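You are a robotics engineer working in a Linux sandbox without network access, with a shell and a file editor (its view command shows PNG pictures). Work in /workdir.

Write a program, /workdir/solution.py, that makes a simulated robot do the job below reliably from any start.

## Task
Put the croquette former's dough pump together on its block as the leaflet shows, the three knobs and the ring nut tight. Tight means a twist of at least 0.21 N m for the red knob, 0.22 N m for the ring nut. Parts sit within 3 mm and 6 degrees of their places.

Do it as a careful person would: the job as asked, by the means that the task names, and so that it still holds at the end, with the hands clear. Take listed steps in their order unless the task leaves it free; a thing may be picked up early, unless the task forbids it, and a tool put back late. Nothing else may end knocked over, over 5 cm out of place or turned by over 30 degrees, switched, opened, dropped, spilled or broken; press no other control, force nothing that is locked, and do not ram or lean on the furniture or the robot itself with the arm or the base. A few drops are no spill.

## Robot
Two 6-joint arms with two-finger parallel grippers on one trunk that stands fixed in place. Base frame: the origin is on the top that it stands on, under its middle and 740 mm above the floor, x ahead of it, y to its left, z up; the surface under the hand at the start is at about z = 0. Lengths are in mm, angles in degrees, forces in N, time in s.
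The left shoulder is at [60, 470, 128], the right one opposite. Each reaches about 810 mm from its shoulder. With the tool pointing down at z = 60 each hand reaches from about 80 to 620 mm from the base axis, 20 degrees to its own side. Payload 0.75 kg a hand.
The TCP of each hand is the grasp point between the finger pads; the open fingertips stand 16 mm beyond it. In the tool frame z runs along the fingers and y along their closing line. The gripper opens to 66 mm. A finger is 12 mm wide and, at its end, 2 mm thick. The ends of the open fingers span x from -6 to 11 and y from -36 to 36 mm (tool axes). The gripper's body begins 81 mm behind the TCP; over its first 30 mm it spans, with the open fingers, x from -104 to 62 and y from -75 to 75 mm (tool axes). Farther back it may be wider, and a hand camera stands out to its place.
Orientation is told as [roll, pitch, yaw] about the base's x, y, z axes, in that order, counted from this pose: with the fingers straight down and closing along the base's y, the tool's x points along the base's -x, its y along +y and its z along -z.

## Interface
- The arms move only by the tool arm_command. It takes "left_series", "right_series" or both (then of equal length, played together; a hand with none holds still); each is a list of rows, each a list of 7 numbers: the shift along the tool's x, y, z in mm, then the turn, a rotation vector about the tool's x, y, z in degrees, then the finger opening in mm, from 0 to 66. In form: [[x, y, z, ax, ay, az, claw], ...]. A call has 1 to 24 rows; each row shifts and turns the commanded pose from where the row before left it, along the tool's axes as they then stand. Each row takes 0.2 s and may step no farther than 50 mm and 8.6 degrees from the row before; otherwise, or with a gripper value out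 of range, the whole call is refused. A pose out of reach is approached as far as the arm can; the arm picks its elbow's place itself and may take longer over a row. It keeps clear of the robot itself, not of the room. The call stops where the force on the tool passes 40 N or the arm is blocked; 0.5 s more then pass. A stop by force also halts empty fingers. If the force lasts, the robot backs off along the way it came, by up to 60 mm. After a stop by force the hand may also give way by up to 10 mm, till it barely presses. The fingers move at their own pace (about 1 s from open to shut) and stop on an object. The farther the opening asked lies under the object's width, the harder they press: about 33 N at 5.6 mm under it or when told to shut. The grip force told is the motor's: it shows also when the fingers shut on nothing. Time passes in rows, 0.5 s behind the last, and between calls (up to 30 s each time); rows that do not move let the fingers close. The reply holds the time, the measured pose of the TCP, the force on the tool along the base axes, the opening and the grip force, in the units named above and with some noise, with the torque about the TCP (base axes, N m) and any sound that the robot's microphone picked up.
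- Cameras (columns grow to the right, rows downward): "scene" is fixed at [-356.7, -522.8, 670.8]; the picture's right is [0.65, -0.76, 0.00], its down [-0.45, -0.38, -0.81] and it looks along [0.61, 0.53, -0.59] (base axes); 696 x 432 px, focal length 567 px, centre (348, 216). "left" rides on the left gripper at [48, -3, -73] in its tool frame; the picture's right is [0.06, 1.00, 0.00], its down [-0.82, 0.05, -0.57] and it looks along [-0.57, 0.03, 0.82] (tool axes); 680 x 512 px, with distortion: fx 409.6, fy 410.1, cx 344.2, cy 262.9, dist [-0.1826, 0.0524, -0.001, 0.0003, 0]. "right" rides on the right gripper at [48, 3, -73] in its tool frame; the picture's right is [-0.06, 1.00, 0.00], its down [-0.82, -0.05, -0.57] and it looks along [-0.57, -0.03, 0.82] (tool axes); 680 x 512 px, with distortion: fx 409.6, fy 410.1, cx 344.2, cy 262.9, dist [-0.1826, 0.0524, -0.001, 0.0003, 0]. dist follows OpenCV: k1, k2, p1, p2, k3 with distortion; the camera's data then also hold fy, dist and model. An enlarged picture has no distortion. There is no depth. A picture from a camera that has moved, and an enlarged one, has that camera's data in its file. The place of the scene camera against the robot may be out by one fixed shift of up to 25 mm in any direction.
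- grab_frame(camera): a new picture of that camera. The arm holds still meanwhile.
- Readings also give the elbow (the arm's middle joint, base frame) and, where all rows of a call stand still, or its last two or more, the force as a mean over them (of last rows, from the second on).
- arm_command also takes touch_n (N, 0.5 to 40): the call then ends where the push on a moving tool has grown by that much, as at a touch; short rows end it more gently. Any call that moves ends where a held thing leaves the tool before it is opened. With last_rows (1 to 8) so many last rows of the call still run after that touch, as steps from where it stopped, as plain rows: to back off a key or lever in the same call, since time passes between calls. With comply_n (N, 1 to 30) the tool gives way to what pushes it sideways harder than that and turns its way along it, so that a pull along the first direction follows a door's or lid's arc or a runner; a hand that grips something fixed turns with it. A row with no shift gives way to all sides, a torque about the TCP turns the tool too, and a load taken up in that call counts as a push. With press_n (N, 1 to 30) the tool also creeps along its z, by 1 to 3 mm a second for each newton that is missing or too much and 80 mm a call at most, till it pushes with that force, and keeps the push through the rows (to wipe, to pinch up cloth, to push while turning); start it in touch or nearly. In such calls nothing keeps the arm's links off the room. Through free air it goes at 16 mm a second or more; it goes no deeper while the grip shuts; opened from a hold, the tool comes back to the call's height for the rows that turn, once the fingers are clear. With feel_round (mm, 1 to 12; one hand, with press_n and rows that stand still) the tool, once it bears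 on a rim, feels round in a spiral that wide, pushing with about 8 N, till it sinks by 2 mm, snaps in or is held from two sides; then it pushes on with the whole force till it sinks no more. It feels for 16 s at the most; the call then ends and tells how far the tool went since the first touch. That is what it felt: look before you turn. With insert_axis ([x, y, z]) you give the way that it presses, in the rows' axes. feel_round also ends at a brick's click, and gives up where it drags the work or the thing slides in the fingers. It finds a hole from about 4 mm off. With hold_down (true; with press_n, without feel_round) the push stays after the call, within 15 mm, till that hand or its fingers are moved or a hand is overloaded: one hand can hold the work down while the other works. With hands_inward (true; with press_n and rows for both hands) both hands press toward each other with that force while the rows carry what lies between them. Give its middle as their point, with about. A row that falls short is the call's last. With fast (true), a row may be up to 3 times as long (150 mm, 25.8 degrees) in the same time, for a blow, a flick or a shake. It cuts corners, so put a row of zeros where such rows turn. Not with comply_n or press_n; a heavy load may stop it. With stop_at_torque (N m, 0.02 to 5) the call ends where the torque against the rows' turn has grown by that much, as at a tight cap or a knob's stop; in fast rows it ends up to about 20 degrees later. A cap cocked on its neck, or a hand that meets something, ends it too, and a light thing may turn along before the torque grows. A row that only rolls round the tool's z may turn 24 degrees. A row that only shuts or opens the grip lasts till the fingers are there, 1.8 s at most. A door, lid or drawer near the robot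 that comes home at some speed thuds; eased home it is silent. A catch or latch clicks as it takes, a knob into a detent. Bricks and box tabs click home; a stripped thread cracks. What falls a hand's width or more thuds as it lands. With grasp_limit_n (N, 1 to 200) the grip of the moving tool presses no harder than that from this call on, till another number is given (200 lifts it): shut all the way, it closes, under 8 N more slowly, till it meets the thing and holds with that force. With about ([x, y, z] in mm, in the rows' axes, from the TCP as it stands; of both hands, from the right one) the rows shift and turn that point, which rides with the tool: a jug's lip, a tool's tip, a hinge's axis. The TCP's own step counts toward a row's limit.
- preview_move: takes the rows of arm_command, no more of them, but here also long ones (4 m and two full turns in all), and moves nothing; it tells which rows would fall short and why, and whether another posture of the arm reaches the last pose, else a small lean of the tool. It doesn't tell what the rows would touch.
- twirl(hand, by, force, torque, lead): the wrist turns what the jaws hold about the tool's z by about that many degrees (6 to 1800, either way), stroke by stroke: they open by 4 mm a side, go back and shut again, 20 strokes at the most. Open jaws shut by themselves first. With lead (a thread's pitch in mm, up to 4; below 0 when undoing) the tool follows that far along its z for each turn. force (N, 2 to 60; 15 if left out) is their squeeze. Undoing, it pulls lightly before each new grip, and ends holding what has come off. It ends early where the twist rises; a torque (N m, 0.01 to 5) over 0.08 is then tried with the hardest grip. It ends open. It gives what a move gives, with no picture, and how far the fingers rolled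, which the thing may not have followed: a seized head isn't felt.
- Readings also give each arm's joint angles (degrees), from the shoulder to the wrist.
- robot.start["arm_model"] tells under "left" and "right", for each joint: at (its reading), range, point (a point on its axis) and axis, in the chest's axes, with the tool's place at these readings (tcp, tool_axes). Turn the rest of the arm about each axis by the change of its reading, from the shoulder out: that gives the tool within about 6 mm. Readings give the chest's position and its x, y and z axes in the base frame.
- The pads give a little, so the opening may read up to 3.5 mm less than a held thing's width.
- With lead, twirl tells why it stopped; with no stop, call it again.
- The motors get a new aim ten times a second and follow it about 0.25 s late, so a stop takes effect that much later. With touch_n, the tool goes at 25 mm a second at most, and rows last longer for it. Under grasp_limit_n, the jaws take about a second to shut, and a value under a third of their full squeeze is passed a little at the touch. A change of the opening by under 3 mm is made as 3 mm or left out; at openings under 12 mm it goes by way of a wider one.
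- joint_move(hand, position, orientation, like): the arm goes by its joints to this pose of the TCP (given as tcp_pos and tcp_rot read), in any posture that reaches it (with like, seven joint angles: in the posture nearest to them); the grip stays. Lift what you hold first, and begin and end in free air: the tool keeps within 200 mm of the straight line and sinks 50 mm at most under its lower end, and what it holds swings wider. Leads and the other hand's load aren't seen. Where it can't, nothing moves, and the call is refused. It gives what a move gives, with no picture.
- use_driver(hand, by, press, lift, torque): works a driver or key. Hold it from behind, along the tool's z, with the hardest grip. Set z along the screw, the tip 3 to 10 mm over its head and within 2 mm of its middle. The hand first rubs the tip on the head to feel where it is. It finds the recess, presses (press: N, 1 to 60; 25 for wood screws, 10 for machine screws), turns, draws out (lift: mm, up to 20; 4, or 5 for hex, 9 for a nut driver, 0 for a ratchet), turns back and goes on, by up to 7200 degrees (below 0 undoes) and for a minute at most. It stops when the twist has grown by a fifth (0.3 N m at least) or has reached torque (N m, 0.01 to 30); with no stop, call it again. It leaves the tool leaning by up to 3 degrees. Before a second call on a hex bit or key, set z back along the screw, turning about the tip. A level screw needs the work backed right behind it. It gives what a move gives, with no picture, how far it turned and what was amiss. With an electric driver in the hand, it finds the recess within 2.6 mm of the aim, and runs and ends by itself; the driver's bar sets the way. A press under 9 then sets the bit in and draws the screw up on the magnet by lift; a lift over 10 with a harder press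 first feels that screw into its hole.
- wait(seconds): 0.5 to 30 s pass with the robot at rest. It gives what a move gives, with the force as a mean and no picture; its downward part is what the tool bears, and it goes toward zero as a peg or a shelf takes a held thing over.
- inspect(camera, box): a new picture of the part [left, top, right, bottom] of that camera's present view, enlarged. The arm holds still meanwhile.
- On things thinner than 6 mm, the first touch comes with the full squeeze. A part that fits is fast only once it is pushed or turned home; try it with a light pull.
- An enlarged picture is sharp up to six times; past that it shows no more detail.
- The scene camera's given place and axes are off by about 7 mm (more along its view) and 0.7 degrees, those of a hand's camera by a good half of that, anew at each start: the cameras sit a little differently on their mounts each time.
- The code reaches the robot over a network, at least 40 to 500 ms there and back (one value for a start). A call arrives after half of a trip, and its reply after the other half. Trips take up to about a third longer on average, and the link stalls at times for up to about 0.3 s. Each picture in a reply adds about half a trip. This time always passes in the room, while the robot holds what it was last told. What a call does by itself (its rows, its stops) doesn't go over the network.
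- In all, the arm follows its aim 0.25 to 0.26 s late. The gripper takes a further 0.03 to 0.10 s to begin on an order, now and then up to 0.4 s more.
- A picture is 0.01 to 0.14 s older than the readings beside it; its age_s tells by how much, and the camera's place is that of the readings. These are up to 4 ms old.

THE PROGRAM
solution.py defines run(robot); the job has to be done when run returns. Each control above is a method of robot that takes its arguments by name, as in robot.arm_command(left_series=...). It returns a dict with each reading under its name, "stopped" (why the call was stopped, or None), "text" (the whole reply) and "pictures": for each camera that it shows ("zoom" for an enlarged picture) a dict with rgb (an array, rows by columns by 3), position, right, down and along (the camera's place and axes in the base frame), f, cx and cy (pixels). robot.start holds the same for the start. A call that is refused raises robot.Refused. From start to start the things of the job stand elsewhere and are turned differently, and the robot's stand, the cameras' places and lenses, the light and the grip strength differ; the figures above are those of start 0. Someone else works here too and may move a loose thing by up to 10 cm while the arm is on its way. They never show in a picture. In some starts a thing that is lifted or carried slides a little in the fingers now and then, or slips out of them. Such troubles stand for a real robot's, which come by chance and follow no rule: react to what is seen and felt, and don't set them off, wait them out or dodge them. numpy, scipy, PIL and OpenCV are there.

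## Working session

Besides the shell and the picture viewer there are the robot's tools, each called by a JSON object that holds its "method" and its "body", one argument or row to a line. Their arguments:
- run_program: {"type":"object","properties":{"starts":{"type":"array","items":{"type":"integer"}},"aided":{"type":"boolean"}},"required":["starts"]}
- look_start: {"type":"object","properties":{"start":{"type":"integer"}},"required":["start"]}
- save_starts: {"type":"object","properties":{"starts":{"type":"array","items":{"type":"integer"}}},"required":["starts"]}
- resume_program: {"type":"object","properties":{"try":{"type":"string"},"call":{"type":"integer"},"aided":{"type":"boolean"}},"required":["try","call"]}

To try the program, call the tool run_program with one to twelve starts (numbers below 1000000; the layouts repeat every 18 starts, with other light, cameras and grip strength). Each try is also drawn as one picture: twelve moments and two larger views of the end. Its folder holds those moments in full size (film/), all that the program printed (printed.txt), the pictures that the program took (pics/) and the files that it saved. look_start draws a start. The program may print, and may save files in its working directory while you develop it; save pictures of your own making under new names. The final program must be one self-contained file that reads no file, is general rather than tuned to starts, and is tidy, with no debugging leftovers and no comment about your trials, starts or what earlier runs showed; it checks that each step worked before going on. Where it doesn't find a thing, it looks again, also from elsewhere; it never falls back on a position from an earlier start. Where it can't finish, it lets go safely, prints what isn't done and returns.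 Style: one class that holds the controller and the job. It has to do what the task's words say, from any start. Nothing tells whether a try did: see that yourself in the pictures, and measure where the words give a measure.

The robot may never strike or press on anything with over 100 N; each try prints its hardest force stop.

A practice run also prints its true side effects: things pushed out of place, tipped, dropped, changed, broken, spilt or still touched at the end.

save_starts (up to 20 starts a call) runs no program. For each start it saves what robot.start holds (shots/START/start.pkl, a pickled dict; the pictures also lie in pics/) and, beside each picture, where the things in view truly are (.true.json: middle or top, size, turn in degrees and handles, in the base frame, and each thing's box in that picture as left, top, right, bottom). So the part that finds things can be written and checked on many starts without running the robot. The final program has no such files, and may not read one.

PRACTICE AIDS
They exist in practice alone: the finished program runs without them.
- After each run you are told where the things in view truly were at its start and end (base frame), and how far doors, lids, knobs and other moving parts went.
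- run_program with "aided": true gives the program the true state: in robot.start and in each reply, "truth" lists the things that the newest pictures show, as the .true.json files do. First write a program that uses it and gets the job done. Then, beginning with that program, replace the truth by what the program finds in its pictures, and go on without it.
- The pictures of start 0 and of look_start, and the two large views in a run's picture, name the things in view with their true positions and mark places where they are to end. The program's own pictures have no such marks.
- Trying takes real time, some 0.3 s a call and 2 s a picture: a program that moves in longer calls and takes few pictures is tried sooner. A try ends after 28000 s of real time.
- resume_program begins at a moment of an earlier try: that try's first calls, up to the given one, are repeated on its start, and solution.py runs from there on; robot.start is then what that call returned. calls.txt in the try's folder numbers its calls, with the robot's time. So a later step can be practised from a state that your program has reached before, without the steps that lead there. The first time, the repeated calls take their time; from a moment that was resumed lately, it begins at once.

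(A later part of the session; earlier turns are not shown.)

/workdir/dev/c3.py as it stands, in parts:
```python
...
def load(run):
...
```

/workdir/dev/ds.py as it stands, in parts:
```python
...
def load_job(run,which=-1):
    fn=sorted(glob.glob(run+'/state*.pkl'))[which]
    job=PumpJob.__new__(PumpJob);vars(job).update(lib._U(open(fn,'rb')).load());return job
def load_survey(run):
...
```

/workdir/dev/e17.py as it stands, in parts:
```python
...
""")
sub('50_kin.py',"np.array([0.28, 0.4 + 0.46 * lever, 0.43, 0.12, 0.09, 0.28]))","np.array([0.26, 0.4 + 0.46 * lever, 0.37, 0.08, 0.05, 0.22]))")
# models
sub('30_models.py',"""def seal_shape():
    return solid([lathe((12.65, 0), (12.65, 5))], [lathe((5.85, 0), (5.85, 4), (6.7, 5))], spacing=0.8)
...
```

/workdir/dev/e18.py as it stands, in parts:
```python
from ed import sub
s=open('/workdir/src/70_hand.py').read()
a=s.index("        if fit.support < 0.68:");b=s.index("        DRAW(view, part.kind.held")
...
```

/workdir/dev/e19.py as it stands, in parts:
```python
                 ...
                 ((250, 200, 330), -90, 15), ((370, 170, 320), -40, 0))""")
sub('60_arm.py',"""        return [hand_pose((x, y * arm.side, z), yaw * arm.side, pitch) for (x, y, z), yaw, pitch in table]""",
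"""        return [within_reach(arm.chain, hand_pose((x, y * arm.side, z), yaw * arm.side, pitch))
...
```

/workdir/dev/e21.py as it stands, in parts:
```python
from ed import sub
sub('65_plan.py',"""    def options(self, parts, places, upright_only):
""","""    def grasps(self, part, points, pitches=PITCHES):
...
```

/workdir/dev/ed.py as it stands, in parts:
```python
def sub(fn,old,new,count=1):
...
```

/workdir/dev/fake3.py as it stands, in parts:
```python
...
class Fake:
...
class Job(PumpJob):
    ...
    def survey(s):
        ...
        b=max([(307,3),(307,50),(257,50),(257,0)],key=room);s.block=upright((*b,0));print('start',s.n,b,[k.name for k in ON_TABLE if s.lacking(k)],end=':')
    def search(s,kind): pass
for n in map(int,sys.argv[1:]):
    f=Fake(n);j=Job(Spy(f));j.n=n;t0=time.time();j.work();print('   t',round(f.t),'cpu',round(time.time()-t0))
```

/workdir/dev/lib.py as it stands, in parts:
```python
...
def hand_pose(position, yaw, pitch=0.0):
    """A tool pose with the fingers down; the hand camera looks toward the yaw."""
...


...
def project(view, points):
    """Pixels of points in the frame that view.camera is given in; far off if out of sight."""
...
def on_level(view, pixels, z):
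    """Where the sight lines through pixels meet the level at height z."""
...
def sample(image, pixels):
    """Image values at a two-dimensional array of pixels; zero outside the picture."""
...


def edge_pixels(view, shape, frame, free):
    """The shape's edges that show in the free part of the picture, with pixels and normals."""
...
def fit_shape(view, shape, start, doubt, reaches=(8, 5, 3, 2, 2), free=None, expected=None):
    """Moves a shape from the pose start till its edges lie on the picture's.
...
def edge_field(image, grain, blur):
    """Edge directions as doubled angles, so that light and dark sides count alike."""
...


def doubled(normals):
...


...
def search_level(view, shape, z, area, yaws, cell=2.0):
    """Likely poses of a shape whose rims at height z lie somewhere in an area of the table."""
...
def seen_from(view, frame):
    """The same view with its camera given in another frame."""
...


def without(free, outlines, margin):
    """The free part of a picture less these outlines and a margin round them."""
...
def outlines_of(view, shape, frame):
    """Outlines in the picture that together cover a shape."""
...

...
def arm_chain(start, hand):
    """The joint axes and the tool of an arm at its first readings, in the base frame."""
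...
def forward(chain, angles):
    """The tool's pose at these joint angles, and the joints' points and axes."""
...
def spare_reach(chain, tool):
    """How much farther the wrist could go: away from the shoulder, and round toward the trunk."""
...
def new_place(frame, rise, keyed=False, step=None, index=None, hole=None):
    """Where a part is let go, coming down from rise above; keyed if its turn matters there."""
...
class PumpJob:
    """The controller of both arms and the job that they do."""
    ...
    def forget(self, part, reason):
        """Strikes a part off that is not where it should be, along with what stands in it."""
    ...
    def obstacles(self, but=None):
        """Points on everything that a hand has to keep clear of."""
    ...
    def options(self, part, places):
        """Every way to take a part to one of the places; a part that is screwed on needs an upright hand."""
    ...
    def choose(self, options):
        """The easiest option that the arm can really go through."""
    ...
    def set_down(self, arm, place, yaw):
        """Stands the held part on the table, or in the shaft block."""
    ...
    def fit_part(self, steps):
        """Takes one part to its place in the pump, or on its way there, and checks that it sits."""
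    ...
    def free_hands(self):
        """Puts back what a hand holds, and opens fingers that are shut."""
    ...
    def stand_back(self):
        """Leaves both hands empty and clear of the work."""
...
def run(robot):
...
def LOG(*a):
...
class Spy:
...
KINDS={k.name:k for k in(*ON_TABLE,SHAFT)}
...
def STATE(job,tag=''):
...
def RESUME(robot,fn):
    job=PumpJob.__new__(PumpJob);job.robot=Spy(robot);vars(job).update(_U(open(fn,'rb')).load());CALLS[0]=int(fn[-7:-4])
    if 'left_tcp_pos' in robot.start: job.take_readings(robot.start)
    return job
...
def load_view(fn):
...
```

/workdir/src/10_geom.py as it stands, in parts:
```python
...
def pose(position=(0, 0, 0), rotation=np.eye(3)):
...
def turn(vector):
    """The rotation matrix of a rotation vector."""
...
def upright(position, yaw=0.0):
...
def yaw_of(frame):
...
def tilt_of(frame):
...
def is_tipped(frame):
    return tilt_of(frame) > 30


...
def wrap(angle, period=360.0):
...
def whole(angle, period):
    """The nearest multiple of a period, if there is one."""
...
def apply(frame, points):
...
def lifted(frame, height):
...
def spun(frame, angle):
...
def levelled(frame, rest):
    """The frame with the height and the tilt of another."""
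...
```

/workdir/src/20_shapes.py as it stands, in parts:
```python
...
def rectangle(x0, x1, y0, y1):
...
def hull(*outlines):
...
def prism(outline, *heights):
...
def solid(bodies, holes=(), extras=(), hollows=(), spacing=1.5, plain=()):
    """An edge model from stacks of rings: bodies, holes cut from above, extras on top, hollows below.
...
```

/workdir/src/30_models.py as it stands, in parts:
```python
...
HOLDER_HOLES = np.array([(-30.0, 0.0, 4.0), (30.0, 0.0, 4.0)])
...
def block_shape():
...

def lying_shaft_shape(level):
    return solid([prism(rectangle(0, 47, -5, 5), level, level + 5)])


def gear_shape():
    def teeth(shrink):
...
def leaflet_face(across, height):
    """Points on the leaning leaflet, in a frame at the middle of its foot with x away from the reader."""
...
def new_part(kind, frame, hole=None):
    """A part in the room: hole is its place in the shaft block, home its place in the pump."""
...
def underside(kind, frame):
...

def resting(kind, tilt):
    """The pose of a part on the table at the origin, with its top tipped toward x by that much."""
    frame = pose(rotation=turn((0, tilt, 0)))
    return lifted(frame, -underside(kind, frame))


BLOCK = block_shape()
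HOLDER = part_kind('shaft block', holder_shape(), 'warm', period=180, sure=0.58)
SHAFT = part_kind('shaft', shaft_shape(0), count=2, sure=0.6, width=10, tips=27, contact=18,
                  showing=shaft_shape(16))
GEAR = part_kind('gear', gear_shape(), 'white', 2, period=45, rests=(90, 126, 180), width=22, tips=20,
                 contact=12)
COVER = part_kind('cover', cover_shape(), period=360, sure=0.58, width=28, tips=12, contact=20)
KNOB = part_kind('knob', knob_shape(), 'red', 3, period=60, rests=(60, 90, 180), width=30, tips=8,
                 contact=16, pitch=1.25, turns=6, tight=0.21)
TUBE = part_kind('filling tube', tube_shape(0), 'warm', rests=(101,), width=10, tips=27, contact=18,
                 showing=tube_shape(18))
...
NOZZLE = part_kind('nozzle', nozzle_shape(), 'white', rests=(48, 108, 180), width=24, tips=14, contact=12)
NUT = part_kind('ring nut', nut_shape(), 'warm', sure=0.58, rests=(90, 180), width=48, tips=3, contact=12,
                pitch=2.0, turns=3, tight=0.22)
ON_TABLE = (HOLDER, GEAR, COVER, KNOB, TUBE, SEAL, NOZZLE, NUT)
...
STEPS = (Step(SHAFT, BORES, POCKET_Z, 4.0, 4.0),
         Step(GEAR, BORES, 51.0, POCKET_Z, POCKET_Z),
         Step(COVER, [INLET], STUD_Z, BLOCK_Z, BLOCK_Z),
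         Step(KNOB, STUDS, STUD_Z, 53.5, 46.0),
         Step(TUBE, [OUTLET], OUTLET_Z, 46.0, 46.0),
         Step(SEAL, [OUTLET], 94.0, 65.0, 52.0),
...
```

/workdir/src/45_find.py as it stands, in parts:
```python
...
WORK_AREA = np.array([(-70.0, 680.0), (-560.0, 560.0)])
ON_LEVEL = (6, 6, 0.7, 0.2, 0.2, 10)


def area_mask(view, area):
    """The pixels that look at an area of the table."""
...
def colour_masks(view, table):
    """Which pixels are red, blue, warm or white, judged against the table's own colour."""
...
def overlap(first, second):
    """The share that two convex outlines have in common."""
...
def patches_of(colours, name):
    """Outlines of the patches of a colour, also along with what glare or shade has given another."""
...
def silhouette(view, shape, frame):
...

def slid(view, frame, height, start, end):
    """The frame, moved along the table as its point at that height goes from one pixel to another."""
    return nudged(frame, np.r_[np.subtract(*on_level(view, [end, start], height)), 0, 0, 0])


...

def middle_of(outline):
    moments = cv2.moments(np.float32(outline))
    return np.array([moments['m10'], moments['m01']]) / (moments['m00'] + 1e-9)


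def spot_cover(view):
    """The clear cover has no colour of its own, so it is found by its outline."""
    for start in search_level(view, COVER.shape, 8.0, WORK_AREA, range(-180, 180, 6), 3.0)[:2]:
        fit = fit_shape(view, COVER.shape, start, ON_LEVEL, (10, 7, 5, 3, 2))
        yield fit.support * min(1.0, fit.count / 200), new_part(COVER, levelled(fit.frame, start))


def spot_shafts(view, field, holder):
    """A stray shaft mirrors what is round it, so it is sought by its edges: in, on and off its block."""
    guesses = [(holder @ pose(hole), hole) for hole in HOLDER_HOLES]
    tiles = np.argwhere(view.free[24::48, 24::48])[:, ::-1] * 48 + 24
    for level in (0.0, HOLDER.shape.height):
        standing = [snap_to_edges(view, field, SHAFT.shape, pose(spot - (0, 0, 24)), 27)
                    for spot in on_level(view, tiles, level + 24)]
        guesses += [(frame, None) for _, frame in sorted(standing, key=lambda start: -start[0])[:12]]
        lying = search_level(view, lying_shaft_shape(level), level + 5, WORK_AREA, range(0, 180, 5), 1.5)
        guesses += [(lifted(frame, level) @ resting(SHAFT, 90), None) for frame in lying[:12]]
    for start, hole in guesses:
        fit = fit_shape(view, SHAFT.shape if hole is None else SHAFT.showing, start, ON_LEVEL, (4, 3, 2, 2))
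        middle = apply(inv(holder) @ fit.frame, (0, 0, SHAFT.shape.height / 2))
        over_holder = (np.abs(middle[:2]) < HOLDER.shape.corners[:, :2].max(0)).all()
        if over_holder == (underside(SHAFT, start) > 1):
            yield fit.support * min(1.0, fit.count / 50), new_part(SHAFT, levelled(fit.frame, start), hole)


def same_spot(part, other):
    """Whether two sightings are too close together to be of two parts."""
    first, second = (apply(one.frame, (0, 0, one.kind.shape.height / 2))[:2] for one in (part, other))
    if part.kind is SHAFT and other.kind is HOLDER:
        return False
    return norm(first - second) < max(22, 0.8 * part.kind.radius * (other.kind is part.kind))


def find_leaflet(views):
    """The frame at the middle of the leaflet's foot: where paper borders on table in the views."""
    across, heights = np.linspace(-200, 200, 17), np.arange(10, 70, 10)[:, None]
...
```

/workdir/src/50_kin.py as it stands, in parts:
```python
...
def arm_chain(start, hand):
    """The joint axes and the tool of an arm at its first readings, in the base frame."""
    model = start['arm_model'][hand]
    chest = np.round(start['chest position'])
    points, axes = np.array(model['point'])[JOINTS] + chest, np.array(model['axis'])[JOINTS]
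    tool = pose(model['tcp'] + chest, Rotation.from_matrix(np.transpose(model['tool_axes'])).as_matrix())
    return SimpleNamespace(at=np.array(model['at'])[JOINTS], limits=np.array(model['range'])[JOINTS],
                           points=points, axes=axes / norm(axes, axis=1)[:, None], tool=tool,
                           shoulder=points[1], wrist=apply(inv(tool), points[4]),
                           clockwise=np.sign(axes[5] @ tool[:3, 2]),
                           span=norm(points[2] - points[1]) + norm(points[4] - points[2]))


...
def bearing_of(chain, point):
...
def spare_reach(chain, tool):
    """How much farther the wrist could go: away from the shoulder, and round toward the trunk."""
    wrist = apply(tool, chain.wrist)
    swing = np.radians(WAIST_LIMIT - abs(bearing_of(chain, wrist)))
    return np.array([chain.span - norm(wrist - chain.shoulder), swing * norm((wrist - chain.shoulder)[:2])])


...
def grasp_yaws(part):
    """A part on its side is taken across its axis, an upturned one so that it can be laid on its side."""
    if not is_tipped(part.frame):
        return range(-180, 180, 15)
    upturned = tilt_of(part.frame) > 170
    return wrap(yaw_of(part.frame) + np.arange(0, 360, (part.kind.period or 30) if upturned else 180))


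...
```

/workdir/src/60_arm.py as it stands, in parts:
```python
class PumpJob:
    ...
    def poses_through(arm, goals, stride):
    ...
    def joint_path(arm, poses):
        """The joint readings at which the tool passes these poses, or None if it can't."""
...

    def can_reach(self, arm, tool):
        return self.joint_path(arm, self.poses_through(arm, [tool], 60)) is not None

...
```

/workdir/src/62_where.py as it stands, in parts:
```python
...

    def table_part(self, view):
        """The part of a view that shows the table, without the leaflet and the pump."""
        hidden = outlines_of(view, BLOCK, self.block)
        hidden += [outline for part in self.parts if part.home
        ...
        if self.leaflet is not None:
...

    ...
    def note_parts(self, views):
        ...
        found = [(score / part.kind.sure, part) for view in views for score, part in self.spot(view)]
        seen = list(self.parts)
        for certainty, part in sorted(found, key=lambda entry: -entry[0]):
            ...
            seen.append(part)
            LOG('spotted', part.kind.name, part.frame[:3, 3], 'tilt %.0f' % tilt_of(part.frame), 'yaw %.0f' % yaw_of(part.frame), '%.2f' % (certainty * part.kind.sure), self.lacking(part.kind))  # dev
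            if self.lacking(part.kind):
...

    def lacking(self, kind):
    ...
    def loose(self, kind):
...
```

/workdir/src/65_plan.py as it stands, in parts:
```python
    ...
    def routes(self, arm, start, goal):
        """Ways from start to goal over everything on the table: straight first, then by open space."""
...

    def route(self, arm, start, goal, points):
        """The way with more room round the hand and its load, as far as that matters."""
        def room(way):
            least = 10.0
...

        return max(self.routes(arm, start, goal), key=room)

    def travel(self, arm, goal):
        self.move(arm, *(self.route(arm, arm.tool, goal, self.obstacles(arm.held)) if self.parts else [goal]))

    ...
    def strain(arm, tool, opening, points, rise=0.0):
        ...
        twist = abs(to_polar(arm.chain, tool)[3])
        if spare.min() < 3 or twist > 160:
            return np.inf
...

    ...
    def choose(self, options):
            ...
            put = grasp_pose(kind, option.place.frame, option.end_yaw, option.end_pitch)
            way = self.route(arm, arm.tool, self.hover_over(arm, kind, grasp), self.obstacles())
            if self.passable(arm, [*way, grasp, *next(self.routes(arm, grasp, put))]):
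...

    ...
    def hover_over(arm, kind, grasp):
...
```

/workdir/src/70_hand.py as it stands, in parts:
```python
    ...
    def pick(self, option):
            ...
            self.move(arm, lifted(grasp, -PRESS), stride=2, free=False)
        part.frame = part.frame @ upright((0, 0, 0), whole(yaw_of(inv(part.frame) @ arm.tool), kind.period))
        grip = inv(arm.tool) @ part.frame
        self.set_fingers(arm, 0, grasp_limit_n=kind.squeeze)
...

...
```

View /workdir/view/a.png

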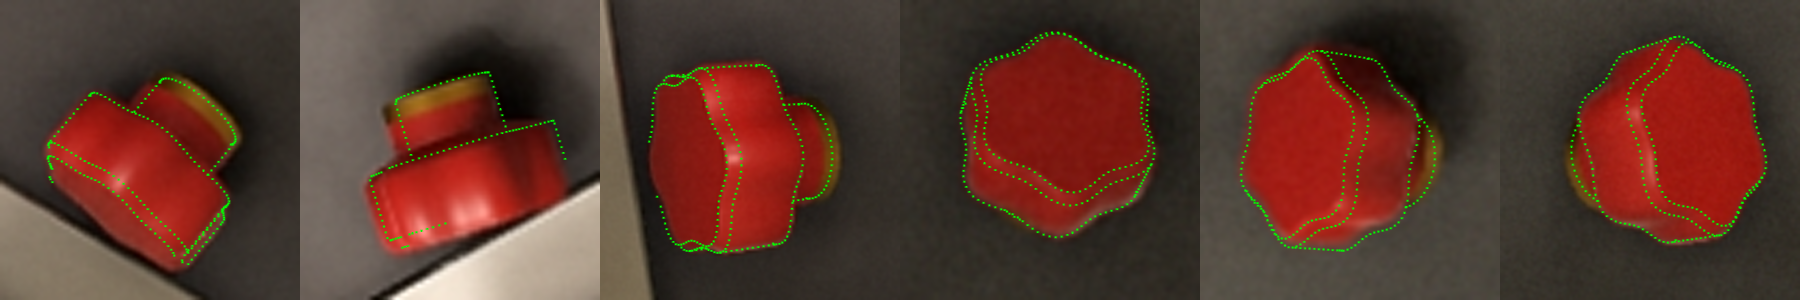

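```bash
cd /workdir/dev && python3 - <<'E'
from ed import sub
s=open('/workdir/src/45_find.py').read()
a=s.index('def slid(');b=s.index('def same_spot')
s=s[:a]+'''def middle_of(outline):
    moments = cv2.moments(np.float32(outline))
    return np.array([moments['m10'], moments['m01']]) / (moments['m00'] + 1e-9)


def covering(view, shape, rests, patch):
    """Those of the resting poses that, moved onto a patch of the picture, cover it best."""
    spot, guesses = on_level(view, middle_of(patch), shape.height / 2)[0] * (1, 1, 0), []
    for rest in rests:
        seen_at = on_level(view, middle_of(silhouette(view, shape, pose(spot) @ rest)), shape.height / 2)[0]
        frame = pose((2 * spot - seen_at) * (1, 1, 0)) @ rest
        guesses.append((overlap(patch, silhouette(view, shape, frame)), frame))
    best = max(share for share, _ in guesses)
    return [frame for share, frame in guesses if share > max(0.4, best - 0.15)]


def snap_to_edges(views, shape, starts, reach):
    """How well a shape meets the views' edges when slid by up to reach from the best start, and where."""
    shifts = np.mgrid[-reach:reach + 1, -reach:reach + 1, 0:1].reshape(3, -1).T
    best = 0.0, None
    for frame in starts:
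        met, seen = np.zeros((2, len(shifts)))
        for view in views:
            points, _, normals = edge_pixels(view, shape, frame, np.ones_like(view.free))
            if len(points):
                field = sample(view.field, project(view, apply(frame, points) + shifts[:, None]))
                met += (field[..., :2] * doubled(normals)).sum((1, 2))
                seen += field[..., 2].sum(1)
        match = met / np.maximum(seen, 150)
        if match.max() > best[0]:
            best = match.max(), pose(shifts[match.argmax()]) @ frame
    return best


def spot_standing(view, kind):
    """Parts of a kind that may stand on the patches of its colour, with their certainty."""
    for patch in patches_of(view.colours, kind.colour):
        _, start = snap_to_edges([view], kind.shape, covering(view, kind.shape, rests_of(kind, 0), patch), 8)
        if start is not None:
            fit = fit_shape(view, kind.shape, start, ON_LEVEL, (4, 3, 2, 2))
            score = fit.support * overlap(patch, silhouette(view, kind.shape, fit.frame))
            yield score / kind.sure, new_part(kind, levelled(fit.frame, start))


def spot_cover(view):
    """The clear cover has no colour of its own, so it is found by its outline."""
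    for start in search_level(view, COVER.shape, 8.0, WORK_AREA, range(-180, 180, 6), 3.0)[:2]:
        fit = fit_shape(view, COVER.shape, start, ON_LEVEL, (10, 7, 5, 3, 2))
        yield fit.support * min(1.0, fit.count / 200) / COVER.sure, new_part(COVER, levelled(fit.frame, start))


def spot_fallen(views, kind):
    """A part that has fallen may rest in several ways, which takes all views together to tell apart."""
    rests = [rest for tilt in (0, *kind.rests) for rest in rests_of(kind, tilt)]
    for view in views:
        for patch in patches_of(view.colours, kind.colour):
            match, frame = snap_to_edges(views, kind.shape, covering(view, kind.shape, rests, patch), 4)
            if frame is not None:
                yield match / SURE_MATCH, new_part(kind, frame)


def spot_shafts(views, holder, around):
    """A stray shaft mirrors what is round it, so it is sought by its edges: in, on and off its block."""
    guesses = [(SHAFT.showing, holder @ pose(hole), 1, hole) for hole in HOLDER_HOLES]
    guesses += [(SHAFT.shape, holder @ pose((x, 0, HOLDER.shape.height)), 22, None) for x in (-36, 0, 36)]
    guesses += [(SHAFT.shape, pose((*(around[:2] + step), 0)), 22, None)
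                for step in np.mgrid[-88:89:44, -88:89:44].reshape(2, -1).T]
    guesses += [(SHAFT.shape, frame @ resting(SHAFT, 90), 4, None) for view in views
                for frame in search_level(view, LYING_SHAFT, 5.0, WORK_AREA, range(0, 180, 5), 1.5)[:12]]
    for shape, start, reach, hole in guesses:
        match, frame = snap_to_edges(views, shape, [start], reach)
        if frame is not None:
            middle = apply(inv(holder) @ frame, (0, 0, SHAFT.shape.height / 2))
            if (np.abs(middle[:2]) < HOLDER.shape.corners[:, :2].max(0)).all() == (underside(SHAFT, frame) > 1):
                yield match / SURE_MATCH, new_part(SHAFT, frame, hole)


'''+s[b:]
open('/workdir/src/45_find.py','w').write(s)
sub('45_find.py',"ON_LEVEL = (6, 6, 0.7, 0.2, 0.2, 10)\n","ON_LEVEL = (6, 6, 0.7, 0.2, 0.2, 10)\nSURE_MATCH = 0.38\n")
sub('30_models.py',"""def lying_shaft_shape(level):
    return solid([prism(rectangle(0, 47, -5, 5), level, level + 5)])


""","")
sub('30_models.py',"BLOCK = block_shape()\n","BLOCK = block_shape()\nLYING_SHAFT = solid([prism(rectangle(0, 47, -half, half), 0, 5)for half in (5,)])\n")
sub('30_models.py',"LYING_SHAFT = solid([prism(rectangle(0, 47, -half, half), 0, 5)for half in (5,)])","LYING_SHAFT = solid([prism(rectangle(0, 47, -5, 5), 0, 5)], [prism(rectangle(0, 47, -2, 2), 4, 5)])")
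sub('30_models.py','''def resting(kind, tilt):
    """The pose of a part on the table at the origin, with its top tipped toward x by that much."""
    frame = pose(rotation=turn((0, tilt, 0)))
    return lifted(frame, -underside(kind, frame))
''','''def resting(kind, tilt, spin=0.0):
    """The pose of a part on the table at the origin, with its top tipped toward x by that much."""
    frame = pose(rotation=turn((0, tilt, 0)) @ turn((0, 0, spin)))
    return lifted(frame, -underside(kind, frame))


def rests_of(kind, tilt):
    """The poses at the origin, as far as they look different, in which a part rests at a tilt."""
    yaws = np.arange(0, 360, 8) if tilt % 180 else np.arange(0, kind.period or 1, 280 / kind.radius)
    spins = {0, kind.period / 2} if tilt % 180 else {0}
    return [spun(resting(kind, tilt, spin), yaw) for spin in spins for yaw in yaws]
''')
sub('30_models.py',"rests=(60, 90, 180)","rests=(59, 90, 180)")
sub('30_models.py',"count=2, sure=0.6, ","count=2, ")
sub('50_kin.py','''    """A part on its side is taken across its axis, an upturned one so that it can be laid on its side."""
    if not is_tipped(part.frame):
        return range(-180, 180, 15)
    upturned = tilt_of(part.frame) > 170
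    return wrap(yaw_of(part.frame) + np.arange(0, 360, (part.kind.period or 30) if upturned else 180))
''','''    """A part on its side is taken across its axis, any other from every side."""
    if is_tipped(part.frame) and tilt_of(part.frame) < 170:
        return wrap(np.degrees(np.arctan2(part.frame[1, 2], part.frame[0, 2])) + np.array([0, 180]))
    return range(-180, 180, 15)
''')
sub('70_hand.py',"""        part.frame = part.frame @ upright((0, 0, 0), whole(yaw_of(inv(part.frame) @ arm.tool), kind.period))
""","""        spin = whole(yaw_of(inv(part.frame) @ arm.tool), 0 if is_tipped(part.frame) else kind.period)
        part.frame = part.frame @ upright((0, 0, 0), spin)
""")
s=open('/workdir/src/62_where.py').read()
a=s.index('    def table_part(self');b=s.index('        seen = list(self.parts)')
s=s[:a]+'''    def table_view(self, view):
        """The view cut down to the table, without the leaflet and what is known, with its colours and edges."""
        hidden = outlines_of(view, BLOCK, self.block)
        hidden += [outline for part in self.parts if part.kind is not HOLDER or not self.lacking(SHAFT)
                   for outline in outlines_of(view, part.kind.shape, part.frame)]
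        if self.leaflet is not None:
            paper = leaflet_face(np.linspace(-215, 215, 12), [[0], [130], [270]])
            hidden.append(hull(project(view, apply(self.leaflet, np.r_[paper, [(195, -215, 0), (195, 215, 0)]]))))
        free = without(view.free * area_mask(view, WORK_AREA), hidden, 3)
        field = np.dstack([edge_field(view.image, 2 * view.grain, 0.8) * free[..., None], free])
        return SimpleNamespace(**{**vars(view), 'free': free, 'field': field, 'colours': colour_masks(view, free)})

    def spot(self, views):
        """The parts that the views may show on the table, each with a certainty that is over 1 if it is sure."""
        astray = {part.kind.name: part for part in self.missed if self.lacking(part.kind)}
        for kind in (kind for kind in ON_TABLE if kind.colour):
            if kind.rests and kind.name in astray:
                yield from spot_fallen(views, kind)
            else:
                yield from (found for view in views for found in spot_standing(view, kind))
        for view in views if self.lacking(COVER) else ():
            yield from spot_cover(view)
        for holder in self.loose(HOLDER) if SHAFT.name in astray else ():
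            yield from spot_shafts(views, holder.frame, astray[SHAFT.name].frame[:3, 3])

    def note_parts(self, views):
        """Adds what the views show of the parts whose whereabouts are not known, the surest first."""
        found = list(self.spot([self.table_view(view) for view in views]))
'''+s[b:]
open('/workdir/src/62_where.py','w').write(s)
sub('62_where.py',"'%.2f' % (certainty * part.kind.sure)","'%.2f' % certainty")
E
cd .. && bash dev/mk.sh && cd dev && cat > sp4.py <<'E'
from ds import *
from itertools import groupby
lib.LOG=lambda *a:None
def one(run):
    job=load_job(run,0);D=pickle.load(open(run+'/drops.pkl','rb'));out=[]
    for k,G in groupby(D,key=lambda d:d[1]):
        G=list(G);kind=KINDS[k];t,m=G[-1][2:]
        # the part nearest to the source of the drop is struck off; earlier dropped ones are put where they lie
        cand=[p for p in job.loose(kind) if not getattr(p,'gone',0)]
        src=[l for l in open(run+'/out.txt') if 'DROPPED '+k in l][sum(getattr(p,'gone',0) for p in job.loose(kind))]
        was=np.array(src.split('from [')[1].split(']')[0].split(),float);at=np.array(src.split('at [')[1].split(']')[0].split(),float)
        p=min(cand,key=lambda p:norm(p.frame[:2,3]-was));job.parts=[q for q in job.parts if q is not p];p.frame=pose(at);job.missed=[p]
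        V=[job.table_view(load_view(run+'/v%03d.pkl'%n)) for n,*_ in G[:3]];t0=time.time()
        F=sorted([f for f in job.spot(V) if f[1].kind is kind and not any(same_spot(f[1],o) for o in job.parts)],key=lambda f:-f[0]);S=[];seen=set()
        for s,q in F:
            e=middle(kind,q.frame)-m;key=(round(tilt_of(q.frame)),norm(e[:2])<20,round(q.frame[2,3]))
            if key in seen: continue
            seen.add(key);S.append('%d/z%d:%.2f(%.1f)'%(key[0],key[2],s,norm(e[:2])))
        out.append('%s %-8s tilt %3.0f z %2.0f %4.1fs  '%(run[-1:],k[:8],t['tilt'],t['centre'][2],time.time()-t0)+' '.join(S[:6]))
        good=[q for s,q in F if norm((middle(kind,q.frame)-m)[:2])<20];q=good[0] if good else new_part(kind,pose((*m[:2],0)));q.gone=1;job.parts.append(q)
    return out
if __name__=='__main__':
    from multiprocessing import Pool
    cv2.setNumThreads(1)
    for o in Pool(2).map(one,sorted(glob.glob('/workdir/runs/021_start[269]'))): print('\n'.join(o))
E
python3 sp4.py
```

```text
2 shaft    tilt  90 z  5  8.0s  90/z5:1.48(0.7) 90/z5:0.84(37.9) 0/z0:0.66(87.6) 0/z4:0.49(53.7) 0/z20:0.43(75.2)
2 knob     tilt   0 z 12  5.5s  0/z0:2.24(1.2)
2 filling  tilt   0 z 24  0.7s  0/z0:2.21(0.6)
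2 nozzle   tilt 108 z 15  4.2s  108/z20:1.70(1.4)
2 knob     tilt  61 z 13  8.4s  59/z7:1.33(1.4)
2 gear     tilt   0 z 16 21.5s  0/z0:1.55(0.6)
2 ring nut tilt   0 z  8  0.6s  0/z0:2.40(0.8)
2 shaft    tilt  40 z 35  6.5s  90/z5:1.08(356.0) 0/z4:0.58(51.1) 0/z20:0.47(52.5) 0/z0:0.30(100.0) 0/z20:0.26(7.9) 0/z4:0.15(13.0)
2 knob     tilt   0 z 12  5.9s  0/z0:2.12(0.8)
2 gear     tilt   0 z 16 20.2s  0/z0:1.52(1.0)
2 seal     tilt   0 z  3  0.2s  0/z0:1.76(0.8)
2 cover    tilt   0 z 17  3.7s  0/z0:1.65(0.5)
6 shaft    tilt   0 z 44  7.4s  0/z20:1.30(0.3) 90/z5:0.85(240.1) 0/z4:0.48(10.5) 0/z0:0.31(125.6)
6 knob     tilt 180 z 12 10.2s  180/z23:1.94(0.4)
6 filling  tilt 101 z  9  0.3s  101/z14:1.38(0.5)
6 nozzle   tilt   0 z 18  2.5s  0/z0:1.84(1.1)
6 knob     tilt   0 z 12  5.3s  0/z0:1.93(0.1)
6 gear     tilt   0 z 16 19.8s  0/z0:1.50(0.6)
6 ring nut tilt   0 z  8  0.4s  0/z0:2.23(0.4)
6 shaft    tilt   0 z 44  6.8s  0/z20:1.42(1.3) 0/z0:1.05(13.2) 90/z5:0.80(238.1) 0/z20:0.42(54.0) 0/z0:0.30(96.6) 0/z4:0.18(46.5)
6 knob     tilt  57 z 14  9.1s  59/z8:1.62(0.5)
6 gear     tilt   0 z 16 26.7s  0/z0:1.50(0.7) 90/z23:0.06(145.6) 90/z24:0.05(113.5) 126/z28:0.03(119.6)
6 seal     tilt   0 z  3  0.4s  0/z0:1.79(0.6)
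6 cover    tilt   0 z 17  2.2s  0/z0:1.72(0.7)
9 shaft    tilt   0 z 28  7.1s  0/z4:1.60(0.8) 0/z20:0.79(0.6) 0/z0:0.64(112.7) 90/z5:0.57(60.3) 0/z20:0.18(42.8)
9 knob     tilt 180 z 12  9.6s  180/z23:2.10(0.8)
9 filling  tilt   0 z 24  1.1s  0/z0:2.23(0.4)
9 nozzle   tilt   0 z 18  6.3s  0/z0:2.02(0.9) 108/z20:0.71(223.2) 48/z10:0.32(241.9)
9 knob     tilt 180 z 12  9.3s  180/z23:1.96(0.3)
9 gear     tilt   0 z 16 21.7s  0/z0:1.65(0.2)
9 ring nut tilt   0 z  8  0.4s  0/z0:2.41(0.5)
9 shaft    tilt   0 z 28  6.2s  0/z4:1.51(0.4) 90/z5:0.89(86.2) 0/z20:0.68(1.1) 0/z0:0.65(178.5)
9 knob     tilt   0 z 12  5.0s  0/z0:2.19(0.8)
9 gear     tilt   0 z 16 25.8s  0/z0:1.53(1.0) 126/z28:0.04(106.1)
9 seal     tilt   0 z  3  0.1s  0/z0:1.74(0.6)
9 cover    tilt   0 z 17  1.9s  0/z0:1.72(0.5)
```

```bash
cd /workdir/dev && python3 - <<'E'
from ed import sub
sub('45_find.py',"""    guesses += [(SHAFT.shape, holder @ pose((x, 0, HOLDER.shape.height)), 22, None) for x in (-36, 0, 36)]
""","""    guesses += [(SHAFT.shape, holder @ upright((*hole[:2], top - 3), yaw) @ pose(rotation=turn((0, tilt, 0))), 3, None)
                for hole, tilt, yaw in product(HOLDER_HOLES, (25, 40, 55), range(0, 360, 10))]
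    guesses += [(SHAFT.shape, holder @ pose((x, 0, top)), 22, None) for x in (-36, 0, 36)]
""")
sub('45_find.py',"""    guesses = [(SHAFT.showing""","""    top = HOLDER.shape.height
    guesses = [(SHAFT.showing""")
sub('45_find.py',"""    guesses += [(SHAFT.shape, frame @ resting(SHAFT, 90), 4, None) for view in views
                for frame in search_level(view, LYING_SHAFT, 5.0, WORK_AREA, range(0, 180, 5), 1.5)[:12]]
""","""    for view, (level, area) in product(views, ((0, WORK_AREA), (top, holder[:2, 3:] + (-80, 80)))):
        lying = search_level(seen_from(view, pose((0, 0, level))), LYING_SHAFT, 5.0, area, range(0, 180, 5), 1.5)
        guesses += [(SHAFT.shape, lifted(frame, level) @ resting(SHAFT, 90), 4, None) for frame in lying[:12]]
""")
sub('10_geom.py',"tilt_of(frame) > 30","tilt_of(frame) > 20")
E
cat > x_tip.py <<'E'
def tip(job,part,tilt,rng):
    kind=part.kind;pts=job.obstacles()
    S=[upright((x,y,0)) for x,y in zip(rng.uniform(100,560,400),rng.uniform(-450,450,400))]
    S=[s for s in S if norm(pts[:,:2]-s[:2,3],axis=1).min()>kind.shape.height+25 and min(norm(s[:2,3]-a.chain.shoulder[:2]) for a in job.arms)<540][:3]
    O=list(job.options(part,[new_place(s@resting(kind,w*tilt),10) for s in S for w in(1,-1)]))
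    for o in O: o.cost+=rng.uniform(0,4)
    o=job.choose(O)
    if o is None: LOG('TIP impossible',kind.name,tilt);return False
    job.pick(o);job.set_down(o.arm,o.place,o.end_yaw);return True
def practise(job,cases,rng):
    for kind,tilts in cases:
        n=[s.kind for s in STEPS].index(kind);LOG('CASE',kind.name,tilts)
        try:
            part=job.loose(kind)[0]
            for t in tilts:
                if not tip(job,part,t,rng): break
        except Setback as s: LOG('SETBACK in tipping',s)
        try: job.free_hands();job.forget(part,'is tipped')
        except Setback as s: pass
        others=job.loose(kind);count=len([p for p in job.parts if p.home]);LOG('RECOVER',kind.name,tilts)
        real=job.loose;job.loose=lambda k:[p for p in real(k) if not any(p is o for o in others)]
        for _ in range(6):
            try: job.free_hands();job.fit_part(STEPS[n:n+1])
            except Setback as s: LOG('SETBACK',s)
            if len([p for p in job.parts if p.home])>count: break
        del job.loose
        LOG('RESULT',kind.name,tilts,'ok' if len([p for p in job.parts if p.home])>count else 'FAILED',_+1)
def cases_for(rng):
    return [(SHAFT,[90]),(SHAFT,[90]),(GEAR,[[90],[90,126],[90,180]][rng.integers(3)]),(KNOB,[59]),(KNOB,[90]),(KNOB,[90,180]),(TUBE,[101]),(NOZZLE,[[48],[48,108],[48,108],[48,108,180]][rng.integers(4)]),(NUT,[[90],[90,180]][rng.integers(2)])]
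def run(robot):
    job=PumpJob(Spy(robot));rng=np.random.default_rng(int(abs(robot.start['left_tcp_pos'][0])*10))
    try:
        job.survey();STATE(job);practise(job,cases_for(rng),rng);job.stand_back()
    except Exception: LOG(traceback.format_exc());print('CRASH',traceback.format_exc()[-400:])
E
cd .. && bash dev/mk.sh dev/x_tip.py && cd dev && python3 - <<'E'
s=open('fake3.py').read()
s=s[:s.index('    def search(s,kind)')]+'''    def search(s,kind):
        if s.lacking(kind): s.parts.append(new_part(kind,s.missed[-1].frame))
    def pick(s,o):
        s.robot.r.hint=o.part.kind.width;PumpJob.pick(s,o)
S.LOG=lambda *a:print(*a[:9]) if a[0] in('RESULT','SETBACK','TIP impossible','SETBACK in tipping') or (a[0]=='chosen' and os.environ.get('V')) else None
for n in map(int,sys.argv[1:]):
    f=Fake(n);j=Job(Spy(f));j.n=n;t0=time.time();j.survey();print();rng=np.random.default_rng(n);practise(j,cases_for(rng),rng);print('   t',round(f.t),'cpu',round(time.time()-t0))
'''
open('fake4.py','w').write(s)
E
(V=1 python3 fake4.py 0 > /tmp/f0.txt 2>&1 &) ; python3 sp4.py | grep shaft; sleep 5; cat /tmp/f0.txt
```

```text
2 shaft    tilt  90 z  5 15.5s  90/z5:1.48(0.7) 40/z17:0.86(41.4) 25/z17:0.85(57.2) 90/z5:0.84(37.9) 55/z17:0.69(60.9) 0/z0:0.66(87.6)
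2 shaft    tilt  40 z 35  9.2s  40/z17:1.60(0.7) 90/z5:1.08(356.0) 25/z17:0.89(49.8) 55/z17:0.83(5.1) 25/z17:0.82(7.0) 55/z17:0.76(65.6)
6 shaft    tilt   0 z 44 13.9s  0/z20:1.30(0.3) 25/z17:0.91(15.5) 90/z5:0.85(240.1) 40/z17:0.68(8.3) 90/z25:0.58(28.2) 55/z17:0.53(10.1)
6 shaft    tilt   0 z 44  8.9s  0/z20:1.42(1.3) 0/z0:1.05(13.2) 25/z17:0.95(48.8) 90/z5:0.80(238.1) 40/z17:0.75(39.4) 55/z17:0.59(28.3)
9 shaft    tilt   0 z 28  9.0s  0/z4:1.60(0.8) 0/z20:0.79(0.6) 40/z17:0.69(11.3) 55/z17:0.65(15.5) 0/z0:0.64(112.7) 25/z17:0.60(6.9)
9 shaft    tilt   0 z 28  9.2s  0/z4:1.51(0.4) 90/z5:0.89(86.2) 25/z17:0.70(7.5) 0/z20:0.68(1.1) 0/z0:0.65(178.5) 40/z17:0.56(12.4)
start 0 (307, 50) []:
chosen shaft right cost 19.5 75 -49 -60.0 41.0 tilt 0 90
chosen shaft right cost 24.7 -59.95362278817029 42 75.0 -48.0 tilt 90 0
chosen shaft left cost 1.8 -75 -7 -45.0 -7.0 tilt 0 0
RESULT shaft [90] ok 2
chosen shaft right cost 17.7 -30 49 0.0 -41.0 tilt 0 90
chosen shaft right cost 26.2 0.013813631771427026 -49 -60.0 41.0 tilt 90 0
RESULT shaft [90] ok 1
chosen gear right cost 17.3 -30 42 0.0 -48.0 tilt 0 90
SETBACK in tipping the right arm cannot get there
chosen gear right cost 2.0 30 -7 75.0 -7.0 tilt 0 0
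RESULT gear [90, 180] ok 1
chosen knob left cost 8.3 -15 -28 45.0 31.0 tilt 0 59
chosen knob left cost 12.4 40.87328559043095 28 -45.0 -31.0 tilt 59 0
chosen knob left cost 0.1 -60 0 -60.0 0.0 tilt 0 0
RESULT knob [59] ok 2
chosen knob left cost 17.8 -60 -49 -60.0 41.0 tilt 0 90
chosen knob left cost 21.6 -60.00929086905941 42 -45.0 -48.0 tilt 90 0
chosen knob left cost 0.1 -60 0 -60.0 0.0 tilt 0 0
RESULT knob [90] ok 2
chosen knob left cost 17.8 60 42 -60.0 -48.0 tilt 0 90
TIP impossible knob 180
chosen knob left cost 28.6 120.00645138974488 42 -105.0 -48.0 tilt 90 0
chosen knob right cost 0.0 60 0 60.0 0.0 tilt 0 0
RESULT knob [90, 180] ok 2
chosen filling tube left cost 28.1 45 49 -75.0 -52.0 tilt 0 101
chosen filling tube left cost 28.4 -75.00006686572937 -49 60.0 52.0 tilt 101 0
RESULT filling tube [101] ok 1
chosen nozzle right cost 5.8 15 21 45.0 -27.0 tilt 0 48
chosen nozzle right cost 12.9 44.99923570264093 14 60.0 -46.0 tilt 48 108
chosen nozzle right cost 38.1 59.95117313546706 -28 60.0 32.0 tilt 108 48
chosen nozzle right cost 10.3 59.9947305735418 -14 150.0 34.0 tilt 48 0
RESULT nozzle [48, 108] ok 2
TIP impossible ring nut 90
chosen ring nut right cost 10.6 -75 21 75.0 21.0 tilt 0 0
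chosen ring nut right cost 0.8 75 0 60.0 0.0 tilt 0 0
RESULT ring nut [90, 180] ok 2
   t 689 cpu 52
```

```bash
cd /workdir/dev && python3 - <<'E'
from ed import sub
sub('50_kin.py',"span=norm(points[2] - points[1]) + norm(points[4] - points[2]))","upper_arm=norm(points[2] - points[1]), forearm=norm(points[4] - points[2]))")
sub('50_kin.py',"""    return np.array([chain.span - norm(wrist - chain.shoulder), swing * norm((wrist - chain.shoulder)[:2])])
""","""    offset = wrist - chain.shoulder
    return np.array([chain.upper_arm + chain.forearm - norm(offset), swing * norm(offset[:2])])


def wrist_bend(chain, tool):
    \"\"\"The angle between forearm and fingers at a pose within reach.\"\"\"
    wrist = apply(tool, chain.wrist)
    line = wrist - chain.shoulder
    dip = np.arccos((chain.forearm ** 2 + line @ line - chain.upper_arm ** 2) / (2 * chain.forearm * norm(line)))
    forearm = turn(turn((0, 0, bearing_of(chain, wrist))) @ (0, np.degrees(dip), 0)) @ line
    return np.degrees(np.arccos(forearm @ tool[:3, 2] / norm(line)))
""")
sub('65_plan.py',"if spare.min() < 3 or twist > 160:","if spare.min() < 3 or twist > 160 or not 20 < wrist_bend(arm.chain, tool) < 122:")
sub('60_arm.py',"""    def can_reach(self, arm, tool):
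        return self.joint_path(arm, self.poses_through(arm, [tool], 60)) is not None""","""    def can_reach(self, arm, *goals):
        return self.joint_path(arm, self.poses_through(arm, goals, 60)) is not None""")
sub('65_plan.py','''    def route(self, arm, start, goal, points):
        """The way with more room round the hand and its load, as far as that matters."""
''','''    def route(self, arm, goal):
        """Of the ways that the arm can go, the one with more room round the hand and its load."""
        points = self.obstacles(arm.held)

''')
sub('65_plan.py',"return max(self.routes(arm, start, goal), key=room)","return max(self.routes(arm, arm.tool, goal), key=lambda way: (self.can_reach(arm, *way), room(way)))")
sub('65_plan.py',"self.route(arm, arm.tool, goal, self.obstacles(arm.held))","self.route(arm, goal)")
sub('65_plan.py',"self.route(arm, arm.tool, self.hover_over(arm, kind, grasp), self.obstacles())","self.route(arm, self.hover_over(arm, kind, grasp))")
E
cat >> hooks.py <<'E'
def upgrade(job):
    for a in job.arms: a.chain.upper_arm=norm(a.chain.points[2]-a.chain.points[1]);a.chain.forearm=norm(a.chain.points[4]-a.chain.points[2])
    return job
E
sed -i 's/\.load());return job$/.load());return upgrade(job)/' ds.py
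cd .. && bash dev/mk.sh dev/x_tip.py && cd dev && (python3 fake4.py 0 1 2 3 > /tmp/f0.txt 2>&1 &) ; python3 fake4.py 4 5 6 7 > /tmp/f1.txt 2>&1; sleep 20; cat /tmp/f0.txt /tmp/f1.txt | grep -v "ok [123]$"
```

```text
/workdir/solution.py:752: RuntimeWarning: invalid value encountered in arccos
  dip = np.arccos((chain.forearm ** 2 + line @ line - chain.upper_arm ** 2) / (2 * chain.forearm * norm(line)))
start 0 (307, 50) []:
TIP impossible gear 180
SETBACK in tipping the left arm cannot get there
RESULT filling tube [101] FAILED 6
TIP impossible ring nut 180
   t 769 cpu 35
start 1 (307, 50) []:
TIP impossible knob 90
TIP impossible nozzle 108
TIP impossible ring nut 90
   t 642 cpu 31
start 2 (307, 3) []:
SETBACK the left arm cannot get there
SETBACK the left arm cannot get there
SETBACK the left arm cannot get there
SETBACK the left arm cannot get there
RESULT gear [90, 180] FAILED 6
RESULT knob [90, 180] ok 4
TIP impossible nozzle 108
   t 775 cpu 46
start 3 (257, 50) []:
TIP impossible knob 180
RESULT filling tube [101] FAILED 6
   t 957 cpu 46
start 4 (307, 3) []:
TIP impossible gear 180
SETBACK in tipping the left arm cannot get there
TIP impossible knob 180
TIP impossible nozzle 48
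RESULT ring nut [90, 180] FAILED 6
   t 719 cpu 34
start 5 (307, 3) []:
TIP impossible gear 180
TIP impossible knob 180
TIP impossible nozzle 108
   t 662 cpu 27
start 6 (257, 0) []:
SETBACK in tipping the left arm cannot get there
TIP impossible knob 180
RESULT filling tube [101] FAILED 6
SETBACK the right arm cannot get there
SETBACK the right arm cannot get there
RESULT ring nut [90, 180] ok 6
   t 935 cpu 47
start 7 (257, 50) []:
TIP impossible gear 180
TIP impossible knob 180
RESULT filling tube [101] FAILED 6
RESULT ring nut [90, 180] ok 4
   t 898 cpu 47
```

```bash
cd /workdir/dev && cat > reach2.py <<'E'
from lib import *
st=pickle.load(open('/workdir/shots/0/start.pkl','rb'));c=arm_chain(st,'right')
arm=SimpleNamespace(chain=c,offsets=np.zeros(6));
for pitch in (-56,-49,-42,35,42,49):
    print('pitch',pitch,'   twist 0..180')
    for r in range(200,680,60):
        row=[]
        for tw in range(0,181,30):
            p=np.r_[c.shoulder[:2]+r*np.array([np.cos(.3),np.sin(.3)]),18];tool=hand_pose(p,17+tw,pitch)
            if spare_reach(c,tool).min()<3: row.append('      far      ');continue
            arm.angles=c.at.copy();arm.tool=forward(c,arm.angles)[0]
            path=PumpJob.joint_path(arm,PumpJob.poses_through(arm,[lifted(tool,60),tool],40))
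            b=wrist_bend(c,tool)
            row.append(('%3.0f:%4.0f%4.0f%4.0f'%(b,*path[-1][[1,3,5]])) if path else '%3.0f:    no     '%b)
        print(r,' | '.join(row))
E
python3 reach2.py 2>/dev/null
```

```text
pitch -56    twist 0..180
200  60:    no      |  56:   1  90-171 |  63:   8  60-163 |  73:  15  42-160 |  83:  21  27-164 |  90:  25  14-171 |  93:    no     
260  50:   0   1  -0 |  52:   4 107-166 |  62:  12  69-156 |  75:  20  47-154 |  87:  27  30-158 |  97:  32  15-168 | 100:    no     
320  43:   5   0  -0 |  47:   9 113-160 |  60:  17  72-149 |  77:  26  49-148 |  92:  34  33-153 | 104:  40  17-164 | 109:    no     
380  36:  10   0  -0 |  43:  14 114-154 |  60:  22  73-142 |  79:  32  51-141 |  98:  42  35-147 | 114:  50  19-160 | 120:    no     
440  30:  16   0  -0 |  39:  20 111-146 |  59:  29  72-134 |  82:  40  52-133 | 106:  52  37-139 | 128:    no      |       far      
500  23:  23   1  -0 |  36:  26 105-136 |  60:  36  70-125 |  87:  49  52-124 | 119:    no      |       far       |       far      
560  16:  30   1  -1 |  33:  34  96-123 |  61:  44  67-115 |  94:  63  53-112 |       far       |       far       |       far      
620   8:    no      |  32:  42  84-107 |  65:  55  62-103 |       far       |       far       |       far       |       far      
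pitch -49    twist 0..180
200  27:    no      |  47: -10  86-155 |  58:   1  59-155 |  69:  10  40-156 |  78:  16  26-161 |  85:  20  13-170 |  87:    no     
260  30:    no      |  42:  -3 101-153 |  56:   7  65-148 |  70:  15  44-150 |  82:  23  29-156 |  91:  27  14-167 |  94:    no     
320  27:  -0   1  -0 |  38:   4 105-149 |  55:  13  68-141 |  72:  22  46-144 |  87:  30  30-151 |  98:  36  16-164 | 102:    no     
380  23:   7   1  -0 |  34:  11 104-141 |  54:  19  67-134 |  74:  29  47-137 |  93:  38  32-146 | 107:  45  17-160 | 112:    no     
440  17:  14   1  -1 |  32:  18  98-132 |  55:  26  65-126 |  78:  37  47-130 | 100:  48  33-139 | 119:    no      | 128:    no     
500  11:  21   1  -1 |  30:  25  90-120 |  56:  34  62-117 |  83:  46  47-122 | 112:  64  37-129 |       far       |       far      
560   4:  29   3  -3 |  30:  33  78-105 |  59:  43  58-107 |  91:  60  47-111 |       far       |       far       |       far      
620   4:  37  -3   3 |  31:  42  64 -88 |  64:  54  53 -96 |       far       |       far       |       far       |       far      
pitch -42    twist 0..180
200   9:    no      |  39: -17  79-137 |  53:  -4  55-145 |  64:   5  38-151 |  73:  11  25-159 |  79:  15  12-169 |  81:    no     
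260  15: -13   1  -1 |  33:  -7  90-137 |  50:   3  60-139 |  65:  11  41-145 |  77:  18  27-154 |  85:  23  13-166 |  88:    no     
320  14:    no      |  30:   1  92-132 |  49:  10  61-132 |  67:  18  42-139 |  81:  26  28-150 |  91:  31  14-163 |  95:    no     
380  10:    no      |  28:   9  88-123 |  50:  17  60-125 |  70:  26  42-133 |  87:  34  29-145 |  99:  41  15-160 | 104:    no     
440   5:  13   2  -2 |  27:  16  80-112 |  51:  24  57-117 |  74:  34  42-126 |  94:  44  30-139 | 110:  53  16-156 | 117:    no     
500   1:  21 -13  13 |  27:  24  69 -98 |  54:  32  53-108 |  79:  44  41-119 | 105:  58  31-131 |       far       |       far      
560   8:  29  -1   1 |  30:  32  57 -84 |  58:  42  49 -99 |  88:  57  41-109 |       far       |       far       |       far      
620  16:  38  -1   1 |  35:  42  46 -70 |  65:  54  44 -88 |       far       |       far       |       far       |       far      
pitch 35    twist 0..180
200  76:  12   0   0 |  74:  10 -11 -13 |  68:   7 -23 -24 |  59:   0 -35 -35 |  49:  -9 -50 -46 |  33: -21 -66 -64 |   3:    no     
260  81:  20   0   0 |  78:  19 -12 -15 |  71:  14 -24 -29 |  60:   8 -37 -41 |  46:  -1 -53 -52 |  27: -10 -73 -65 |   2:    no     
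320  88:  29   0   0 |  85:  27 -13 -17 |  75:  22 -25 -33 |  62:  15 -38 -46 |  45:   7 -53 -58 |  25:  -0 -72 -70 |   1:    no     
380  96:  38   0   0 |  92:  36 -13 -20 |  81:  31 -25 -37 |  65:  23 -37 -52 |  46:  15 -51 -66 |  25:   8 -66 -80 |   2:    no     
440 107:  50   0   0 | 102:  48 -14 -23 |  88:  40 -26 -42 |  70:  32 -36 -58 |  49:  23 -47 -73 |  26:  16 -57 -92 |   6:    no     
500       far       |       far       |  98:  53 -26 -48 |  76:  42 -35 -65 |  53:  32 -44 -81 |  29:  24 -47-103 |  12:    no     
560       far       |       far       |       far       |  86:  55 -34 -73 |  58:  41 -40 -89 |  34:  33 -39-114 |  19:    no     
620       far       |       far       |       far       |       far       |  68:  55 -36 -99 |  41:  44 -31-124 |  28:    no     
pitch 42    twist 0..180
200  81:  17   0   0 |  79:  15 -12 -11 |  73:  11 -25 -21 |  64:   5 -38 -29 |  53:  -4 -55 -35 |  40: -17 -78 -43 |   9:    no     
260  88:  25   0   0 |  85:  23 -13 -14 |  77:  18 -26 -26 |  65:  11 -41 -35 |  51:   3 -60 -41 |  33:  -7 -90 -43 |  15:    no     
320  95:  33   0   0 |  91:  31 -14 -16 |  81:  26 -28 -30 |  67:  18 -42 -41 |  50:  10 -61 -48 |  30:   1 -92 -48 |  14:    no     
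380 104:  43   0   0 |  99:  41 -15 -19 |  87:  34 -28 -35 |  70:  26 -42 -47 |  50:  17 -60 -55 |  28:   9 -88 -57 |  10:    no     
440 117:    no      | 110:  53 -16 -23 |  94:  44 -29 -41 |  74:  34 -42 -54 |  51:  24 -57 -63 |  27:  16 -80 -68 |   5:    no     
500       far       |       far       | 105:  58 -31 -49 |  79:  44 -41 -61 |  54:  32 -53 -71 |  28:  24 -69 -82 |   1:    no     
560       far       |       far       |       far       |  88:  58 -41 -71 |  58:  42 -49 -81 |  30:  33 -57 -96 |   8:    no     
620       far       |       far       |       far       |       far       |  65:  54 -44 -92 |  35:  42 -46-110 |  16:    no     
pitch 49    twist 0..180
200  87:  22   0   0 |  85:  20 -13 -10 |  78:  16 -26 -19 |  69:  10 -40 -24 |  58:   1 -58 -25 |  48: -10 -86 -25 |  27:    no     
260  94:  29   0   0 |  91:  28 -14 -13 |  82:  23 -28 -23 |  70:  16 -44 -30 |  56:   7 -65 -32 |  42:  -3-100 -27 |  31:    no     
320 102:  38   0   0 |  98:  36 -15 -16 |  87:  30 -30 -29 |  72:  22 -46 -36 |  55:  13 -67 -39 |  38:   4-105 -32 |  27:    no     
380 112:  48   0   0 | 107:  45 -17 -19 |  93:  38 -32 -34 |  75:  29 -47 -43 |  54:  19 -67 -46 |  35:  11-103 -39 |  23:    no     
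440 128:    no      | 119:    no      | 100:  48 -33 -41 |  78:  37 -47 -50 |  55:  26 -65 -54 |  32:  18 -98 -48 |  17:    no     
500       far       |       far       | 112:  64 -37 -51 |  83:  47 -47 -58 |  56:  34 -62 -63 |  30:  25 -89 -60 |  11:    no     
560       far       |       far       |       far       |  91:  60 -47 -69 |  59:  43 -58 -73 |  30:  33 -78 -75 |   4:    no     
620       far       |       far       |       far       |       far       |  65:  55 -53 -84 |  32:  42 -64 -92 |   4:    no     
```

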